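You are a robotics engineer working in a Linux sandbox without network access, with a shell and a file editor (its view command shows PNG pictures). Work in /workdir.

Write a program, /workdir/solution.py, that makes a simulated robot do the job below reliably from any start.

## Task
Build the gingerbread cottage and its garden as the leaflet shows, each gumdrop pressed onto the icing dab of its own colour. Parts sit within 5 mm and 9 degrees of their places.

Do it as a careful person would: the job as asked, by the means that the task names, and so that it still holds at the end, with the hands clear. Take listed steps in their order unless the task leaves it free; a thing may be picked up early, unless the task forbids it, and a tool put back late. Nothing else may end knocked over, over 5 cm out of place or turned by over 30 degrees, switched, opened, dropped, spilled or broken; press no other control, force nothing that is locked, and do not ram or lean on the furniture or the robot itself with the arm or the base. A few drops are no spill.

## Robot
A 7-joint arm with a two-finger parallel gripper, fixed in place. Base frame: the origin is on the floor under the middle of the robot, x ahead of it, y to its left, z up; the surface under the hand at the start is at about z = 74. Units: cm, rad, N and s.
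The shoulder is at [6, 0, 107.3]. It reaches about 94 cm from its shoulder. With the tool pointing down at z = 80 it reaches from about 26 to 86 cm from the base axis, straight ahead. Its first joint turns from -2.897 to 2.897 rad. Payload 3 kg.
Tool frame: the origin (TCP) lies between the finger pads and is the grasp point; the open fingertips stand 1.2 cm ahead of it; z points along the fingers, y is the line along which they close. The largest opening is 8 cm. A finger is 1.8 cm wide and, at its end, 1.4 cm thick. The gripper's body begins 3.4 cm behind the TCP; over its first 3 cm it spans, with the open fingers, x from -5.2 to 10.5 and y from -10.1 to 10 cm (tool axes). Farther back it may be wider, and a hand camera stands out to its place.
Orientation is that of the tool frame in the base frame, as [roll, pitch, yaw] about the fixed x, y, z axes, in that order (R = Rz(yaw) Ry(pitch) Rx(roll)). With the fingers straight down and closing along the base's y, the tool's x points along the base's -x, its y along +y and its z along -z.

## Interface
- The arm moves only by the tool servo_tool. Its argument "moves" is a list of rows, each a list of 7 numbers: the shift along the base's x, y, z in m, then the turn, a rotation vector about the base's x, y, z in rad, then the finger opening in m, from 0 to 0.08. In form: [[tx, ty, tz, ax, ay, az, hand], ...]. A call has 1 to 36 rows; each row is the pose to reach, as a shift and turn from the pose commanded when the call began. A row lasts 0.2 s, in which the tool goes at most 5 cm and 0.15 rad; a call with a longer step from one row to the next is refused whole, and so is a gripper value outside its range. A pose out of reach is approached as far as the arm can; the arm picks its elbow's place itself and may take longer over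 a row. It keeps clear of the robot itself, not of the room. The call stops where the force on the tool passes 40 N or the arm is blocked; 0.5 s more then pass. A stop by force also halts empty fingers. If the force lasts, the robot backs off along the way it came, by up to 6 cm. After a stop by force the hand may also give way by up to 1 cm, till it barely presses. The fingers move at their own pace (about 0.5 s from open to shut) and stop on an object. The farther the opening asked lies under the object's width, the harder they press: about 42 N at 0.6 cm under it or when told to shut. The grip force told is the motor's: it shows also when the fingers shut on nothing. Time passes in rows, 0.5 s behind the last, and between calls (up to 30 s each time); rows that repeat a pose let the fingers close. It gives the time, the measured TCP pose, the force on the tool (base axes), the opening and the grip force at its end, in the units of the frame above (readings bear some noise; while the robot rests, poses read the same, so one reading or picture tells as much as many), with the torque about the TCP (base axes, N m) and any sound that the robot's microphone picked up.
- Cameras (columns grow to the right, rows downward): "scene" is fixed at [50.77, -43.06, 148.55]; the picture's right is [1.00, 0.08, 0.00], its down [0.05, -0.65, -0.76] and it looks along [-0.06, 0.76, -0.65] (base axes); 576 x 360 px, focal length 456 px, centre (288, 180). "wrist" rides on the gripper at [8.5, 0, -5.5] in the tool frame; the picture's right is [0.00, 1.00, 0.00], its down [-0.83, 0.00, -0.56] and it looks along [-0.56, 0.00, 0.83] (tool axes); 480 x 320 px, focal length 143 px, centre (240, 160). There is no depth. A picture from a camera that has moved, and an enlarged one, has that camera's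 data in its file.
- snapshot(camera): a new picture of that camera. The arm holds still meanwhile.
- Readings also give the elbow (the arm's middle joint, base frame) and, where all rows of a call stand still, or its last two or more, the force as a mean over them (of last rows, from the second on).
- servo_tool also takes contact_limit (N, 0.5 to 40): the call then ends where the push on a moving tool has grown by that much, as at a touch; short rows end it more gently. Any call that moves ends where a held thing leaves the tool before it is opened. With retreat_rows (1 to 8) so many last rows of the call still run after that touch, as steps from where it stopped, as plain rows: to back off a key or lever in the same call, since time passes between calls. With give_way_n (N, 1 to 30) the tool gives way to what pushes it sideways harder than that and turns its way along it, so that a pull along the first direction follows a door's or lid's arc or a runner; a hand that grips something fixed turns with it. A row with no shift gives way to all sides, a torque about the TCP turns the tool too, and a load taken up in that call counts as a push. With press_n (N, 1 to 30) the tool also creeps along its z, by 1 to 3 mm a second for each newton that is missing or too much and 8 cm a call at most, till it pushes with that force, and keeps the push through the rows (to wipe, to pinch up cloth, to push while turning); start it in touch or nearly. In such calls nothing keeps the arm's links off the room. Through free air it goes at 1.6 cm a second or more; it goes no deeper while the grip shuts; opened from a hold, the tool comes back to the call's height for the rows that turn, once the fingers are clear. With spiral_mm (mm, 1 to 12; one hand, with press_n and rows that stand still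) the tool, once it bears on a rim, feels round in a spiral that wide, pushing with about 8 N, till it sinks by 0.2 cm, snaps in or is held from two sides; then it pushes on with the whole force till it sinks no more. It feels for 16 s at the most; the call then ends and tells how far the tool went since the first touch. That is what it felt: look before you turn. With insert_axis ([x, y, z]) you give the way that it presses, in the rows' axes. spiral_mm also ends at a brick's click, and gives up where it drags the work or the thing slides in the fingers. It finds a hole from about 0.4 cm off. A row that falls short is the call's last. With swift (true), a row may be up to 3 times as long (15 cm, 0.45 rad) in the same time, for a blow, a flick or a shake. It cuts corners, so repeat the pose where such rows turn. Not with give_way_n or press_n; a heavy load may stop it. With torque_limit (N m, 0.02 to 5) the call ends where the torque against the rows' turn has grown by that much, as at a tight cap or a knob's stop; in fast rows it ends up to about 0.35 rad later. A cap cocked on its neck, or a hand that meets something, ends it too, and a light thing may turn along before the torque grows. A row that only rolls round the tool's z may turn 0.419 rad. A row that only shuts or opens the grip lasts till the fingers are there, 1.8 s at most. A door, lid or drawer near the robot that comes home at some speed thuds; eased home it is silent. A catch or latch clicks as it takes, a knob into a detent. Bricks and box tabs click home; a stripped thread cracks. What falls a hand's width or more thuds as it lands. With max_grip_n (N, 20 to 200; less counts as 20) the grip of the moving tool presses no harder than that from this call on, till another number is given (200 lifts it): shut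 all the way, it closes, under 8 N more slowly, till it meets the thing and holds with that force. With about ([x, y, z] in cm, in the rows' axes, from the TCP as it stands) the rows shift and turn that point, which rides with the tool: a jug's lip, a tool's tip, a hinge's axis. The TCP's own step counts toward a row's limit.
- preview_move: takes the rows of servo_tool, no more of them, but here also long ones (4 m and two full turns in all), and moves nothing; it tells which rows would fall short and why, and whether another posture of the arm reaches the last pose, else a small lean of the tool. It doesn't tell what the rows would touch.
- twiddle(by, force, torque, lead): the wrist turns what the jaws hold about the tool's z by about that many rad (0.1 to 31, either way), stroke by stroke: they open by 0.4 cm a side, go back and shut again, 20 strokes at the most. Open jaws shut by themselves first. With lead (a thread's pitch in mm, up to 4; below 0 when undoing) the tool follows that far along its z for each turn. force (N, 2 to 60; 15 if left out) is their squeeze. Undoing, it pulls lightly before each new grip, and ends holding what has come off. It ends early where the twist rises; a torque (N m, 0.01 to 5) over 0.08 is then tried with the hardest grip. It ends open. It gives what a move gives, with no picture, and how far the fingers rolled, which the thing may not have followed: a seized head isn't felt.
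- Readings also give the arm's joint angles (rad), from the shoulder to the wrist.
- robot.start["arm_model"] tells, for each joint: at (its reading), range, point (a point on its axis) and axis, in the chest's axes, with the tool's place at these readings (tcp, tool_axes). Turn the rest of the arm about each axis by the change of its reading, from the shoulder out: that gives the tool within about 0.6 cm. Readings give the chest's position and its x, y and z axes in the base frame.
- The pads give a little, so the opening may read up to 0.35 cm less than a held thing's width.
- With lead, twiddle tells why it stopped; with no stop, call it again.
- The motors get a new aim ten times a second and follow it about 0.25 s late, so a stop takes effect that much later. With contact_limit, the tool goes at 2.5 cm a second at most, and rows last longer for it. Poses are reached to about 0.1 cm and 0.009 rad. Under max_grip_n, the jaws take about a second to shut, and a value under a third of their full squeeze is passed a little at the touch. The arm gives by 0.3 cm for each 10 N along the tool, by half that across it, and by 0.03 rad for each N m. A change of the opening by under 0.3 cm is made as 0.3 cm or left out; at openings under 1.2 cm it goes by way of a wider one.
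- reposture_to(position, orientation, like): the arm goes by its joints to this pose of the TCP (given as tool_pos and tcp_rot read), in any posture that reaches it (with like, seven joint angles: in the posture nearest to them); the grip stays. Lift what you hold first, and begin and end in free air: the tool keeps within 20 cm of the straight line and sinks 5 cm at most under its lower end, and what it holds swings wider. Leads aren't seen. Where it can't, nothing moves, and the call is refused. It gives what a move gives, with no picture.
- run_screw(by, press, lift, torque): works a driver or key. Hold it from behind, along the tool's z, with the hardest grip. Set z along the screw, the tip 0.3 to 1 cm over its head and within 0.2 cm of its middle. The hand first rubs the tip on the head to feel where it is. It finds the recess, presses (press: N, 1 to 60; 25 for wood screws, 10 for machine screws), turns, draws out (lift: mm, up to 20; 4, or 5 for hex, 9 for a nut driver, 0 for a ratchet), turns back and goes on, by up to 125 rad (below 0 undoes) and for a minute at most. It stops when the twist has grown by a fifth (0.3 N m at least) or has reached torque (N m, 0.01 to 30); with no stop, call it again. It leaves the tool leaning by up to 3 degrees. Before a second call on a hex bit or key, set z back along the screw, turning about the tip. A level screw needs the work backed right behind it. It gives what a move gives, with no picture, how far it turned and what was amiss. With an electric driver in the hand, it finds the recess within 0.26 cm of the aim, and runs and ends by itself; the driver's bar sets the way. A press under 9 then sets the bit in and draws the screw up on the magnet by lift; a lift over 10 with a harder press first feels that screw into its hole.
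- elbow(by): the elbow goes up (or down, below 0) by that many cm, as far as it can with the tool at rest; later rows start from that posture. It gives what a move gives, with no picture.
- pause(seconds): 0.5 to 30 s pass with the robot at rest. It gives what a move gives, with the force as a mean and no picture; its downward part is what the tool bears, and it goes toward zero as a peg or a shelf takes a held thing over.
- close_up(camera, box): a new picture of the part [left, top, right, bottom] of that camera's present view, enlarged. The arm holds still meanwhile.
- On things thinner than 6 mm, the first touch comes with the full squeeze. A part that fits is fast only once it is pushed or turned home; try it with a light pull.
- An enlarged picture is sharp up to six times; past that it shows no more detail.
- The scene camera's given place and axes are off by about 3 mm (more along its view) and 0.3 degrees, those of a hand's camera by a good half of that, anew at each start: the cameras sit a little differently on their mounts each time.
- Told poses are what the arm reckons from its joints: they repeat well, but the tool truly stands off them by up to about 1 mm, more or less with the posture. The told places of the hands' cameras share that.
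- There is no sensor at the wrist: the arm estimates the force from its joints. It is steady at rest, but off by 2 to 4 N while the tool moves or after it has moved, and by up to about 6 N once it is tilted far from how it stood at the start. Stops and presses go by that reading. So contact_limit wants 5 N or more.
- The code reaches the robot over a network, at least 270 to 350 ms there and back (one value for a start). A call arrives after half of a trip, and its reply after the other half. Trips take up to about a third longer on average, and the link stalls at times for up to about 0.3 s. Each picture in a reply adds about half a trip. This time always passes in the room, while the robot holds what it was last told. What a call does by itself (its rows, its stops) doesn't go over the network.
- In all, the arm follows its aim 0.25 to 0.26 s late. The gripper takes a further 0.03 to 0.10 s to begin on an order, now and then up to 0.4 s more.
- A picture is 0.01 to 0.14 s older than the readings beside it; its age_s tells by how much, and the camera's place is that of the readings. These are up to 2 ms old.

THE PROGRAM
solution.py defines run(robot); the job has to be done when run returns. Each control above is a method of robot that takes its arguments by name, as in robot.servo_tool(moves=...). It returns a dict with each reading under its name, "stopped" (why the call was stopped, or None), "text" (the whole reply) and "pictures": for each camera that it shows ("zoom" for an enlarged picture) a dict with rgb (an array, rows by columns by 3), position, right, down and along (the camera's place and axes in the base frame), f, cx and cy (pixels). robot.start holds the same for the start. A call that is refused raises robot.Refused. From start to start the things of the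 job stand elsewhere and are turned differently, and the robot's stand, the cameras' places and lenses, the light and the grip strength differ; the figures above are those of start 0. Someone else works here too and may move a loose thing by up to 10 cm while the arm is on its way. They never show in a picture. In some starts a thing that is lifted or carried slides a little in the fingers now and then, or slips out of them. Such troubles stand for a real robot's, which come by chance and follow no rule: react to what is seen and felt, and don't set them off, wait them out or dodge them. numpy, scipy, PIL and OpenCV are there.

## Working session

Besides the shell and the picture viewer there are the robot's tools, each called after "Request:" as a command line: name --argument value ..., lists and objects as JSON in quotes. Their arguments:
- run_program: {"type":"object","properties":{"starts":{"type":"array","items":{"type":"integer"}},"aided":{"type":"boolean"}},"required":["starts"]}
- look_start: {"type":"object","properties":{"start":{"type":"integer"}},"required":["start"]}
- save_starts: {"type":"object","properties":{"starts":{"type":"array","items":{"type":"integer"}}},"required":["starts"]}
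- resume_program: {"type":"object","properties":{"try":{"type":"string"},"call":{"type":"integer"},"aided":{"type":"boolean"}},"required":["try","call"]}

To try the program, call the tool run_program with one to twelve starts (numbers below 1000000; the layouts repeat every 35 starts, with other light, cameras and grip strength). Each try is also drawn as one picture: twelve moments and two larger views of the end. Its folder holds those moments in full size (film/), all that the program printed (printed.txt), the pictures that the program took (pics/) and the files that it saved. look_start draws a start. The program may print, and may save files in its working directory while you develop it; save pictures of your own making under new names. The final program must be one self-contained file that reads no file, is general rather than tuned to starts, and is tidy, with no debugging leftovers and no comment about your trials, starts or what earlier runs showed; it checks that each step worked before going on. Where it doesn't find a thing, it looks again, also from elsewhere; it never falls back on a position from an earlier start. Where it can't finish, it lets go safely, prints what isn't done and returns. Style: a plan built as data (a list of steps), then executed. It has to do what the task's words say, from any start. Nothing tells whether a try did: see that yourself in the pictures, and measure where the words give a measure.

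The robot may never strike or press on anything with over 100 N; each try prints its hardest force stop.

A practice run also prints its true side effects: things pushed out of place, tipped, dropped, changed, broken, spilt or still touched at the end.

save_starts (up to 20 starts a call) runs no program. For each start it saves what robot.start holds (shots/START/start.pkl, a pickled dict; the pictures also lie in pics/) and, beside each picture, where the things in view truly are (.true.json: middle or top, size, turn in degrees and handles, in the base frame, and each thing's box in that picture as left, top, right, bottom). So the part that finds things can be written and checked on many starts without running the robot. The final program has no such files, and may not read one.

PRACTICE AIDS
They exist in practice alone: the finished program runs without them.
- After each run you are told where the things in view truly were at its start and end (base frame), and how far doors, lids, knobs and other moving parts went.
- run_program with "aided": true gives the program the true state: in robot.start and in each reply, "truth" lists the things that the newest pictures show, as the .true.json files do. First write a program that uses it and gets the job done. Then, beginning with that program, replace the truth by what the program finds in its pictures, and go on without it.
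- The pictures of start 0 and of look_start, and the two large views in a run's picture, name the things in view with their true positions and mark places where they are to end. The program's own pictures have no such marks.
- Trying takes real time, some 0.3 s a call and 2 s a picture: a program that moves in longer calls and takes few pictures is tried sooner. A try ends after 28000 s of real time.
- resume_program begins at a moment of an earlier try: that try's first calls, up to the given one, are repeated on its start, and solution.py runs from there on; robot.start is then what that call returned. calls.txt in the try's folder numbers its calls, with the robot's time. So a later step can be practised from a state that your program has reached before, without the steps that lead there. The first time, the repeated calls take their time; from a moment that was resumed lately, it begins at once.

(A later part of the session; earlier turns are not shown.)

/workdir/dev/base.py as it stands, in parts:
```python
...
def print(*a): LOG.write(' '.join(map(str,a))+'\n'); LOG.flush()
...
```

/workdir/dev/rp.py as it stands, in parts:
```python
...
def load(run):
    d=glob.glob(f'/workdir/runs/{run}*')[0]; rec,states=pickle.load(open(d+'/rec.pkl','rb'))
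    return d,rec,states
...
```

Request:
run_program --starts '[153]' --aided true

```text
start 153: the program ran to its end; ended at 578 s after 447 calls; force stops 0; side effects: none; picture: runs/084_start153/film.png
truly, at the start (base frame, cm): iced cake board middle [36.1, 57.0, 75.1], turned 142.0 degrees; gingerbread side wall middle [17.1, 75.1, 78.2], turned 24.0 degrees; doorway gable middle [14.1, 82.1, 79.7], turned 24.0 degrees; gingerbread roof panel middle [0.3, 67.1, 75.0], turned 125.0 degrees; gingerbread fence middle [59.4, 49.6, 76.9], turned 69.0 degrees; gingerbread side wall middle [18.7, 71.7, 78.2], turned 24.0 degrees; window gable middle [15.6, 78.6, 79.7], turned 24.0 degrees; gingerbread roof panel middle [-11.8, 76.8, 75.0], turned 95.0 degrees; gingerbread fence middle [62.7, 48.4, 76.9], turned 69.0 degrees; forked tree half middle [72.9, 44.6, 78.8], turned 69.0 degrees; pointed tree half middle [69.5, 45.9, 79.1], turned 69.0 degrees; red gingerbread door middle [66.1, 47.1, 77.3], turned 69.0 degrees; wafer roll middle [59.5, 18.6, 75.0], turned 40.0 degrees; red gumdrop middle [33.5, 35.5, 75.0], turned 119.0 degrees; yellow gumdrop middle [38.3, 22.1, 75.0], turned 38.0 degrees; green gumdrop middle [72.4, 30.3, 75.0], turned 68.0 degrees
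truly, at the end (base frame, cm): iced cake board middle [36.1, 57.0, 75.1], turned 142.0 degrees; gingerbread side wall middle [17.1, 75.1, 78.2], turned 24.0 degrees; doorway gable middle [14.1, 82.1, 79.7], turned 24.0 degrees; gingerbread roof panel middle [0.3, 67.1, 75.0], turned 125.0 degrees; gingerbread fence middle [59.4, 49.6, 76.9], turned 69.0 degrees; gingerbread side wall middle [18.7, 71.7, 78.2], turned 24.0 degrees; window gable middle [15.6, 78.6, 79.7], turned 24.0 degrees; gingerbread roof panel middle [-11.8, 76.8, 75.0], turned 95.0 degrees; gingerbread fence middle [62.7, 48.4, 76.9], turned 69.0 degrees; forked tree half middle [72.9, 44.6, 78.8], turned 69.0 degrees; pointed tree half middle [69.5, 45.9, 79.1], turned 69.0 degrees; red gingerbread door middle [66.1, 47.1, 77.3], turned 69.0 degrees; wafer roll middle [59.5, 18.6, 75.0], turned 40.0 degrees; red gumdrop middle [33.5, 35.5, 75.0], turned 119.0 degrees; yellow gumdrop middle [38.3, 22.1, 75.0], turned 38.0 degrees; green gumdrop middle [72.4, 30.3, 75.0], turned 68.0 degrees
```

```bash
cd /workdir && python3 - <<'EOF'
import pickle,glob
L=pickle.load(open(sorted(glob.glob('runs/*/L.pkl'))[-1],'rb')); last=None
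for pre,a,o in L:
    if pre!=last: print('\n',pre); last=pre
    print(f'{a:.2f}:',' '.join(f'{g:.2f}/{d:.1f}' for g,d in o),end=' | ')
EOF
```

```text
 (1.5, 1.0)
0.30: 0.20/1.2 0.20/1.3 0.20/1.4 | 0.32: 0.39/1.3 0.39/1.2 0.39/1.3 | 0.34: 0.39/1.3 0.39/1.3 0.39/1.2 | 0.36: 0.39/1.3 0.39/1.2 0.39/1.3 | 0.38: 0.39/1.1 0.39/1.1 0.39/1.3 | 0.40: 0.39/1.3 0.39/1.3 0.39/1.3 | 0.42: 0.39/1.1 0.39/1.1 0.39/1.2 | 0.44: 0.39/1.3 0.39/1.2 0.39/1.4 | 0.46: 0.39/1.2 0.39/1.4 0.39/1.1 | 0.48: 0.39/1.1 0.39/1.4 0.39/1.2 | 0.50: 0.59/1.5 0.59/1.3 0.59/1.4 | 0.52: 0.62/2.0 0.59/1.7 0.53/1.6 | 0.54: 0.59/1.3 0.59/1.3 0.59/1.5 | 0.56: 0.53/1.3 0.53/1.3 0.62/1.5 | 0.58: 0.59/1.5 0.59/1.5 0.59/1.4 | 0.60: 0.59/1.5 0.59/1.3 0.59/1.6 | 0.62: 0.59/1.7 0.62/1.7 0.59/1.7 | 
 (1.5,)
0.30: 0.20/1.3 0.20/1.3 0.20/1.3 | 0.32: 0.39/1.1 0.39/1.3 0.39/1.3 | 0.34: 0.39/1.2 0.39/1.3 0.39/1.3 | 0.36: 0.39/1.4 0.39/1.1 0.39/1.4 | 0.38: 0.39/1.3 0.39/1.3 0.39/1.1 | 0.40: 0.39/1.3 0.39/1.3 0.39/1.2 | 0.42: 0.39/1.3 0.39/1.1 0.39/1.4 | 0.44: 0.39/1.1 0.39/1.1 0.39/1.3 | 0.46: 0.39/1.3 0.39/1.3 0.39/1.3 | 0.48: 0.39/1.2 0.39/1.3 0.39/1.3 | 0.50: 0.59/1.3 0.59/1.3 0.59/1.1 | 0.52: 0.59/1.4 0.59/1.2 0.59/1.2 | 0.54: 0.59/1.1 0.59/1.2 0.59/1.3 | 0.56: 0.59/1.1 0.59/1.3 0.59/1.3 | 0.58: 0.59/1.3 0.59/1.4 0.59/1.4 | 0.60: 0.59/1.1 0.59/1.3 0.59/1.1 | 0.62: 0.59/1.3 0.59/1.4 0.59/1.4 | 
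 (3.0,)
0.20: 0.20/1.3 | 0.25: 0.20/1.3 | 0.30: 0.20/1.3 | 0.35: 0.39/1.3 | 0.40: 0.39/1.4 | 0.45: 0.39/1.3 | 0.50: 0.39/1.4 | 0.55: 0.59/1.2 | 0.60: 0.59/1.3 | 0.65: 0.59/1.3 | 0.70: 0.59/1.4 | 0.75: 0.81/1.4 | 0.80: 0.81/1.3 | 0.85: 0.81/1.3 | 0.90: 1.01/1.2 | 0.95: 1.01/1.3 | 1.00: 1.01/1.3 | 1.05: 1.01/1.3 | 1.10: 1.09/1.3 | 1.15: 1.20/1.3 | 1.20: 1.20/1.3 | 1.25: 1.20/1.4 | 1.30: 1.29/1.3 | 1.35: 1.40/1.3 | 1.40: 1.40/1.3 | 1.45: 1.40/1.4 | 1.50: 1.51/1.2 | 1.55: 1.60/1.3 | 1.60: 1.60/1.1 | 1.65: 1.60/1.3 | 
```

```bash
cd /workdir/dev && python3 - <<'EOF'
import sys,glob,pickle,numpy as np,collections
for pat in ('077','083','057','049','054','058','047'):
  for d in sorted(glob.glob(f'/workdir/runs/{pat}*')):
    try: rec,_=pickle.load(open(d+'/rec.pkl','rb'))
    except Exception: continue
    S=collections.defaultdict(list); prev=None; hist=[]
    for n,(k,kw,r) in enumerate(rec):
        if k!='servo_tool': continue
        o=round(kw['moves'][-1][6]*100,3)
        if len(kw['moves'])==1 and np.abs(kw['moves'][0][:6]).max()<1e-6 and rec[n-1][0]=='servo_tool' and prev and o<prev[0] and 0<o<1.15:
            S[(prev[0],o,'X' if 'crash' in r['text'] else '')].append(r['clock']-prev[1])
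        prev=(o,r['clock'])
    print(d[-12:],' '.join(f'{k[0]}>{k[1]}{k[2]}:{np.mean(v):.2f}({len(v)})' for k,v in sorted(S.items()) if len(v)>2 or k[2]))
EOF
```

```text
077_start141 1.0>0.46:1.20(9) 1.5>1.0:1.16(8)
077_start142 1.0>0.46:1.11(10) 1.5>1.0:1.11(9)
077_start143 1.0>0.46:1.14(12) 1.5>1.0:1.12(10)
077_start144 1.0>0.46:1.15(11) 1.5>1.0:1.08(10)
077_start145 1.0>0.46:1.21(9) 1.5>1.0:1.20(8)
077_start146 1.0>0.46:1.17(3) 1.0>0.46X:1.10(1) 1.5>1.0:1.25(4)
077_start147 1.0>0.46:1.21(10) 1.5>1.0:1.10(9)
077_start148 1.0>0.46:1.12(9) 1.5>1.0:1.19(8)
083_start149 1.0>0.485:1.36(10) 1.5>1.0:1.09(9)
083_start150 1.0>0.485X:1.80(1) 1.5>1.0:1.17(3)
083_start151 1.0>0.485:1.51(9) 1.5>1.0:1.21(8)
083_start152 1.0>0.485X:2.00(1)
083_start153 1.0>0.485X:2.00(1)
083_start155 1.0>0.485X:1.80(1)
083_start157 1.0>0.485X:1.50(1) 1.5>1.0:1.23(3)
083_start158 1.0>0.485:1.50(4) 1.0>0.485X:2.20(1) 1.5>1.0:1.35(4)
057_start115 1.1>0.48:1.19(8) 1.1>0.48X:1.58(5) 1.5>1.1:1.27(7) 1.8>1.1:1.20(6)
057_start119 1.1>0.48:1.17(32) 1.1>0.48X:1.93(4) 1.5>1.1:1.36(25) 1.8>1.1:1.16(11)
057_start159 1.1>0.48:1.25(74) 1.1>0.48X:1.95(2) 1.5>1.1:1.45(56) 1.8>1.1:1.29(20)
049_start115 1.0>0.46:1.18(31) 1.2>0.46:1.27(4) 1.2>0.46X:1.20(1) 1.5>1.0:1.16(31)
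049_start119 1.0>0.46:1.14(34) 1.2>0.46:1.19(8) 1.5>0.46:1.10(4) 1.5>0.46X:1.00(1) 1.5>1.0:1.17(33) 1.5>1.0X:1.00(1)
054_start115 1.0>0.46:1.21(7) 1.0>0.46X:1.90(5) 1.8>1.0:1.19(12)
054_start119 1.0>0.46:1.19(15) 1.0>0.46X:1.95(4) 1.1>0.46:1.26(5) 1.2>0.46:1.30(5) 1.5>0.46X:1.20(1) 1.8>1.0:1.15(19) 1.8>1.1:1.22(5)
054_start159 1.0>0.46:1.23(18) 1.0>0.46X:2.00(4) 1.1>0.46:1.24(5) 1.2>0.46:1.24(5) 1.5>0.46:1.24(8) 1.8>1.0:1.29(22) 1.8>1.1:1.34(5)
058_start115 1.0>0.46:1.16(28) 1.5>1.0:1.17(28)
058_start119 1.0>0.46:1.16(36) 1.5>1.0:1.17(36)
047_start115 1.8>0.46X:1.90(1)
047_start119 1.5>0.46X:1.50(1) 1.8>0.46X:1.20(1)
047_start123 1.3>0.46:1.17(10) 1.4>0.46:1.25(10) 1.45>0.46:1.31(10) 1.5>0.46:1.26(10) 1.5>0.5:1.21(10) 1.55>0.46:1.25(10) 1.6>0.46:1.23(10) 1.8>0.46:1.27(10) 2.2>0.46:1.21(10)
047_start127 1.3>0.46:1.21(10) 1.4>0.46:1.25(10) 1.45>0.46:1.26(10) 1.5>0.46:1.30(10) 1.5>0.5:1.31(10) 1.55>0.46:1.28(10) 1.6>0.46:1.20(10) 1.8>0.46:1.31(10) 2.2>0.46:1.29(10)
```

```bash
cd /workdir; ls; cat mk.sh; wc -l src/*.py dev/*.py; cat src/a_core.py
```

```text
__pycache__
dev
mk.sh
pics
runs
shots
solution.py
src
start0
stats.py
#!/bin/sh
cd /workdir; cat src/*.py dev/main.py $1 > solution.py; python3 -m py_compile solution.py && python3 -m pyflakes solution.py 2>/dev/null; true
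   225 src/a_core.py
   177 src/b_shapes.py
   270 src/c_view.py
   280 src/d_scene.py
   101 src/e_plan.py
   468 src/f_build.py
    13 dev/an.py
     7 dev/an2.py
    10 dev/an3.py
     7 dev/an4.py
    12 dev/an5.py
     5 dev/an6.py
    39 dev/b1.py
    11 dev/b2.py
     7 dev/b3.py
    15 dev/b4.py
    41 dev/base.py
     4 dev/c1.py
     6 dev/c2.py
    53 dev/cal1.py
     6 dev/cal2.py
    23 dev/cal3.py
    21 dev/ch.py
    15 dev/ch2.py
    35 dev/col1.py
    51 dev/d1.py
    20 dev/d2.py
    35 dev/d3.py
    13 dev/ds.py
    16 dev/e1.py
    12 dev/e2.py
    13 dev/e3.py
     2 dev/e_tmp.py
    10 dev/ed.py
    17 dev/f1.py
    14 dev/f2.py
     1 dev/first2.py
    13 dev/g1.py
    13 dev/g2.py
     7 dev/g3.py
    16 dev/g4.py
    10 dev/g5.py
    15 dev/g6.py
     8 dev/g7.py
    15 dev/hook.py
     6 dev/j1.py
    16 dev/j2.py
     8 dev/j3.py
     7 dev/j4.py
    22 dev/k1.py
    25 dev/l1.py
    11 dev/l2.py
    25 dev/lib.py
    50 dev/main.py
    27 dev/mkres.py
    18 dev/mont.py
    16 dev/o1.py
    18 dev/o2.py
    21 dev/o3.py
    14 dev/o4.py
    43 dev/p1.py
    12 dev/p2.py
    16 dev/p3.py
    23 dev/p4.py
    16 dev/p5.py
    20 dev/p6.py
    25 dev/p7.py
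    14 dev/p8.py
    14 dev/q1.py
    37 dev/r1.py
    48 dev/r2.py
    10 dev/r3.py
    44 dev/rp.py
    24 dev/s1.py
    14 dev/s2.py
    28 dev/s3.py
    17 dev/s4.py
    12 dev/s5.py
    21 dev/sl.py
    24 dev/sum.py
     8 dev/t1.py
    12 dev/t2.py
    25 dev/t3.py
     9 dev/t4.py
    29 dev/t5.py
    19 dev/t6.py
    27 dev/tools.py
     5 dev/tr.py
    22 dev/v1.py
     8 dev/w1.py
     9 dev/w2.py
     9 dev/w3.py
    15 dev/x_air.py
    18 dev/x_bend.py
    21 dev/x_bend2.py
    23 dev/x_drift.py
    19 dev/x_grip.py
     9 dev/x_miss.py
     8 dev/x_miss2.py
    27 dev/x_press.py
    23 dev/x_push.py
    12 dev/x_rack.py
    21 dev/x_replay.py
    18 dev/x_replay2.py
    25 dev/x_touch.py
    27 dev/x_whip.py
    20 dev/z1.py
    22 dev/z2.py
    22 dev/z3.py
  3410 total
import contextlib
import itertools
from collections import namedtuple

import cv2
import numpy as np
from scipy import ndimage
from scipy.spatial import cKDTree
from scipy.spatial.transform import Rotation

TABLE = 74.0
UP = np.array([0.0, 0.0, 1.0])


class Trouble(Exception):
    """Something didn't go as it should."""


# ------------------------------------------------------------------ poses (4 x 4, cm)

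def pose(at=(0, 0, 0), turn=(0, 0, 0)):
    T = np.eye(4)
    T[:3, :3] = cv2.Rodrigues(np.array(turn, float))[0]
    T[:3, 3] = at
    return T


def shift(x=0.0, y=0.0, z=0.0):
    return pose((x, y, z))


def rot(x=0.0, y=0.0, z=0.0):
    return pose(turn=(x, y, z))


def inv(T):
    U = np.eye(4)
    U[:3, :3] = T[:3, :3].T
    U[:3, 3] = -T[:3, :3].T @ T[:3, 3]
    return U


def apply(T, points):
    return np.asarray(points, float) @ T[:3, :3].T + T[:3, 3]


def rotvec(T):
    return Rotation.from_matrix(T[:3, :3]).as_rotvec()


def yaw_of(T):
    return np.arctan2(T[1, 0], T[0, 0])


def wrap(angle):
    return (angle + np.pi) % (2 * np.pi) - np.pi


def unit(v):
    return v / np.maximum(np.linalg.norm(v, axis=-1, keepdims=True), 1e-9)


def lean(tool):
    """How far the fingers point away from straight down."""
    return np.arctan2(np.hypot(*tool[:2, 2]), -tool[2, 2])


def hand_down(heading, tilt=0.0):
    """Fingers down, the camera looking along heading; tilt swings the fingers that way."""
    return rot(z=heading) @ rot(y=np.pi - tilt)


# ------------------------------------------------------------------ the arm

class Arm:
    """Kinematics and motion. Keeps the commanded pose, from which the rows count."""

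    def __init__(self, robot):
        self.robot = robot
        start, model = robot.start, robot.start["arm_model"]
        chest = shift(*start["chest position"])
        chest[:3, :3] = np.array(start["chest axes"]).T
        self.points = apply(chest, model["point"])
        self.axes = unit(np.array(model["axis"]) @ chest[:3, :3].T)
        self.zero = np.array(model["at"])
        self.limits = np.array(model["range"])
        self.shoulder = self.points[0]
        self.read(start)
        self.home = self.tool.copy()
        self.aim = self.tool.copy()
        self.opening = 8.0
        self.heard = ""
        self.trust = 0.0

    def read(self, reply):
        self.reply = reply
        self.tool = shift(*reply["tool_pos"])
        self.tool[:3, :3] = Rotation.from_euler("xyz", reply["tcp_rot"]).as_matrix()
        self.joints = np.array(reply["joint angles"])
        self.force = np.array(reply["contact_force"])
        self.gap, self.grip_force = reply["finger_gap"], reply["finger_force"]

    def rebase(self, seen):
        """Brings the commanded pose in line with the finer pose that comes with a picture."""
        position = self.trust * self.aim[:3, 3] + (1 - self.trust) * seen[:3, 3]
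        self.aim = seen.copy()
        self.aim[:3, 3] = position
        self.trust = 0.4

    def azimuth(self, point):
        return np.arctan2(point[1] - self.shoulder[1], point[0] - self.shoulder[0])

    def radius(self, point):
        return np.hypot(*(point[:2] - self.shoulder[:2]))

    def polar(self, azimuth, radius, z):
        return np.array([*(self.shoulder[:2] + radius * np.array([np.cos(azimuth), np.sin(azimuth)])), z])

    def forward(self, q):
        """The tool's pose, the joints' points and their axes at the angles q."""
        T, points, axes = np.eye(4), [], []
        for point, axis, angle in zip(self.points, self.axes, q - self.zero):
            points.append(apply(T, point))
            axes.append(T[:3, :3] @ axis)
            step = pose(turn=axis * angle)
            step[:3, 3] = point - step[:3, :3] @ point
            T = T @ step
        return T @ self.home, np.array(points), np.array(axes)

    def solve(self, T, margin=0.12):
        """Elbow-up joint angles for the pose T, or None if it needs a joint within margin of its stop or a stretched arm."""
        azimuth = self.azimuth(T[:3, 3])
        middle = self.limits[6].mean()
        roll = middle + wrap(azimuth - np.arctan2(-T[0, 1], T[1, 1]) - middle)
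        q = np.array([azimuth, 0.5, 0.0, 1.6, 0.0, 1.0, roll])
        low, high = self.limits[:, 0] + margin, self.limits[:, 1] - margin
        low[3] = 0.53 + margin
        for _ in range(40):
            now, points, axes = self.forward(q)
            error = np.r_[T[:3, 3] - now[:3, 3], 30 * rotvec(T @ inv(now))]
            if np.abs(error).max() < 0.05:
                q[6] = middle + wrap(q[6] - middle)
                return q if low[6] < q[6] < high[6] else None
            J = np.c_[np.cross(axes, now[:3, 3] - points), 30 * axes].T
            step = J.T @ np.linalg.solve(J @ J.T + 2 * np.eye(6), error)
            q += step * min(1, 0.5 / np.abs(step).max())
            q[:6] = np.clip(q[:6], low[:6], high[:6])
        return None

    def line(self, start, end, step=4.0, swing=0.13):
        """Poses along the straight way from start to end."""
        way, turn = end[:3, 3] - start[:3, 3], rotvec(end @ inv(start))
        count = int(max(1, np.ceil(np.linalg.norm(way) / step), np.ceil(np.linalg.norm(turn) / swing)))
        poses = []
        for share in np.arange(1, count + 1) / count:
            T = pose(turn=turn * share) @ start
            T[:3, 3] = start[:3, 3] + way * share
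            poses.append(T)
        return poses

    def arc(self, start, end, joints, inward):
        """Poses round the shoulder from start to end, rolling the way that leads to the joint angles."""
        (a, lean_a, heading_a), (b, lean_b, heading_b) = (self.stance(T) for T in (start, end))
        b[0] = a[0] + wrap(b[0] - a[0])
        likely = b[0] - a[0] - (0 if joints is None else joints[6] - self.joints[6])
        spin = likely + wrap(heading_b - heading_a - likely)
        length = np.linalg.norm((b - a) * [max(a[1], b[1]), 1, 1]) + 3 * inward
        turning = abs(spin) + np.linalg.norm(lean_b - lean_a) + abs(b[0] - a[0] - spin) * max(lean(start), lean(end))
        count = int(np.ceil(max(length / 3.6, turning / 0.125)))
        poses = []
        for share in [*(np.arange(count) + 0.5) / max(count, 1), 1]:
            azimuth, radius, z = a + (b - a) * share
            tip = rot(z=azimuth)[:3, :3] @ (lean_a + (lean_b - lean_a) * share)
            at = self.polar(azimuth, radius - inward * np.sin(np.pi * share), z)
            poses.append(pose(at, tip) @ hand_down(heading_a + spin * share))
        return poses

    def stance(self, T):
        """A pose as its azimuth, radius and height, the turn that tips it (in axes that turn with the azimuth), its heading."""
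        tip = unit(np.cross(-UP, T[:3, 2])) * lean(T)
        azimuth = self.azimuth(T[:3, 3])
        return (np.array([azimuth, self.radius(T[:3, 3]), T[2, 3]]), rot(z=-azimuth)[:3, :3] @ tip,
                yaw_of(pose(turn=-tip) @ T) + np.pi)

    def follow(self, poses, **options):
        """Sends the poses as rows. Returns why the arm stopped, or None."""
        poses = list(poses)
        while poses:
            rows = []
            while poses and len(rows) < 36:
                turn = rotvec(poses[0] @ inv(self.aim))
                if rows and np.linalg.norm(turn) > 2.9:
                    break
                last = poses.pop(0)
                rows.append([*(last[:3, 3] - self.aim[:3, 3]) / 100, *turn, self.opening / 100])
            self.read(self.robot.servo_tool(moves=[[float(v) for v in row] for row in rows], **options))
            self.heard += "".join(line for line in self.reply["text"].splitlines() if "heard" in line)
            astray = np.linalg.norm(self.tool[:3, 3] - last[:3, 3]) > 1.0 + 0.08 * np.linalg.norm(self.force)
            if self.reply["stopped"] or astray:
                self.aim, self.trust = self.tool.copy(), 0.0
                return self.reply["stopped"] or "fell short"
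            if np.abs(last - self.aim).max() > 2:
                self.trust = 0.0
            self.aim = last
        return None

    def move(self, *ends, step=4.0, swing=0.13, **options):
        poses = [self.aim]
        for end in ends:
            poses += self.line(poses[-1], end, step, swing)
        return self.follow(poses[1:], **options)

    def twisted(self):
        """Whether the elbow has wandered off sideways or the wrist has flipped over."""
        return abs(self.joints[2]) > 0.6 or abs(self.joints[4]) > 1.3

    def reposture(self, T, joints):
        angles = Rotation.from_matrix(T[:3, :3]).as_euler("xyz")
        self.read(self.robot.reposture_to(position=T[:3, 3].tolist(), orientation=angles.tolist(), like=joints.tolist()))
        self.aim, self.trust = self.tool.copy(), 0.0

    def jaws(self, opening):
        self.opening = opening
        self.follow([self.aim])
        return self.gap
```

```bash
cd /workdir; cat src/e_plan.py
```

```text
# ------------------------------------------------------------------ the plan

Grip = namedtuple("Grip", "holds opening squeeze width turns")
# depth: how far the part sinks in; play: how far the hand may end short; corner: the one that enters a slot first
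Way = namedtuple("Way", "entry descent depth play corner press", defaults=(0.0, 0.7, None, False))
# onto: the biscuits that the part locks into, if they are still free to lean
Step = namedtuple("Step", "part goal way onto", defaults=(None,))

LEANS = np.arange(-5, 6) * 0.15


def holds(xs, zs, headings=(np.pi,), tilts=LEANS, rolls=(0,), cost=0.0, off_centre=0.015, shallow=0.3):
    """Poses of the tool in a part's axes, with the pads' middle at x, z; the first of each is the best liked."""
    return [(cost + off_centre * x ** 2 + shallow * (z - zs[0]) + 2 * abs(roll),
             shift(x, 0, z) @ hand_down(heading, tilt) @ rot(x=roll) @ shift(z=-0.3))
            for x, z, heading, tilt, roll in itertools.product(xs, zs, headings, tilts, rolls)]


def by_faces(xs, zs, opening=1.5, ends=()):
    options = [hold for places, tilts in ((xs, LEANS), (ends, LEANS / 4))
               for hold in holds(places, zs, (np.pi, 0), tilts, off_centre=0.25, shallow=1.3)]
    return Grip(options, opening, (1.0, 0.485), 0.6, 2)


# opening and squeeze: what the jaws are asked for in turn (a short last stroke spares a biscuit);
# width: of the part between them; turns: the ways round in which it is the same
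GRIPS = {
    "wall": by_faces([0], [6.35]),
    "window gable": by_faces([0], [8.7, 9.2]),
    "doorway gable": by_faces([0], [8.7, 9.2]),
    "door": by_faces([0, 0.6, -0.6], [4.7, 5.0, 5.25], 1.3),
    "forked tree": by_faces([0], [7.2, 7.6]),
    "pointed tree": by_faces([0], [8.2]),
    "fence": by_faces([0, 0.75, -0.75, 1.5, -1.5, 2.2, -2.2], [3.0, 3.3, 3.6, 3.9], ends=[2.8, -2.8]),
    "roof": Grip(holds([0], [1.85], tilts=LEANS + 0.05) + holds([0], [1.85], tilts=LEANS - 0.05)
                 + holds([0], [2.0], (np.pi / 2,), cost=0.3), 2.5, (1.44,), 1.66, 2),
    "wafer": Grip(holds([0, 2.5, -2.5, 4.5, -4.5], [1.12, 1.35], rolls=(0, 0.13, -0.13, 0.24, -0.24)), 2.4, (1.2,), 1.4, 2),
    **{colour + " gumdrop": Grip(holds([0], [1.42, 1.65]), 3.2, (1.75,), 2.0, 24) for colour in DABS},
}


def into_slot(shape, goal):
    """One corner of the foot enters first and is pushed against the slot's end, which guides the other corner in.

    The part drops the last bit, as bending snaps it.
    """
    reach = np.abs(shape.cloud[shape.cloud[:, 2] < 0.1, 0]).max()
    slant = np.clip(0.3 / reach, 0.08, 0.22)

    def corner(inward, height, tilt):
        return goal @ shift(reach - inward, 0, height) @ rot(y=tilt) @ shift(-reach)

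    descent = [corner(0.3, 0.6, slant), corner(-0.2, 0.6, slant), corner(-0.25, 0.55, 0.65 * slant),
               corner(-0.3, 0.45, 0.3 * slant), goal @ shift(0.3, 0, 0.33) @ rot(y=-0.12 / shape.high[2])]
    return Way(corner(0.3, 1.35, slant), descent, 1.0, 0.125, np.array([reach, 0, 0]))


def over_notches(top, depth):
    """Down from above the other biscuits' top; at depth the notches begin to close round the biscuits."""
    def way(_, goal):
        return Way(shift(z=top + 0.8) @ goal, [shift(z=depth + 0.3) @ goal, shift(z=0.2) @ goal], depth, 1.0)

    return way


def onto_rests(_, goal):
    return Way(shift(z=1.7) @ goal, [shift(z=0.22) @ goal])


def onto_icing(_, goal):
    return Way(shift(z=1.2) @ goal, [shift(z=0.05) @ goal], press=True)


def slot(index):
    x, y, half_x, half_y = SLOTS[index]
    return shift(x, y, -1.0) @ rot(z=np.pi / 2 * (half_y > half_x))


def roof(side):
    """A panel on the gables' slopes, against the stops at the eaves."""
    return HOUSE @ rot(z=side) @ shift(6.56, 0, 4.48) @ rot(y=np.radians(40)) @ shift(-4.15)


HOUSE = shift(-4.5, 3.5)
PLAN = [
    Step("wall", slot(0), into_slot),
    Step("wall", slot(1), into_slot),
    Step("window gable", HOUSE @ shift(y=4.8), over_notches(5.9, 2.9), "wall"),
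    Step("doorway gable", HOUSE @ shift(y=-4.8), over_notches(5.9, 2.9)),
    Step("door", slot(2), into_slot),
    Step("roof", roof(0), onto_rests),
    Step("roof", roof(np.pi), onto_rests),
    Step("wafer", HOUSE @ shift(z=9.9) @ rot(z=np.pi / 2), onto_rests),
    Step("forked tree", slot(3), into_slot),
    Step("pointed tree", slot(3) @ shift(z=1.0) @ rot(z=np.pi / 2), over_notches(7.0, 3.4), "forked tree"),
    Step("fence", slot(4), into_slot),
    Step("fence", slot(5), into_slot),
    *(Step(colour + " gumdrop", shift(*DABS[colour], 0.3), onto_icing) for colour in ("red", "yellow", "green", "purple")),
]
```

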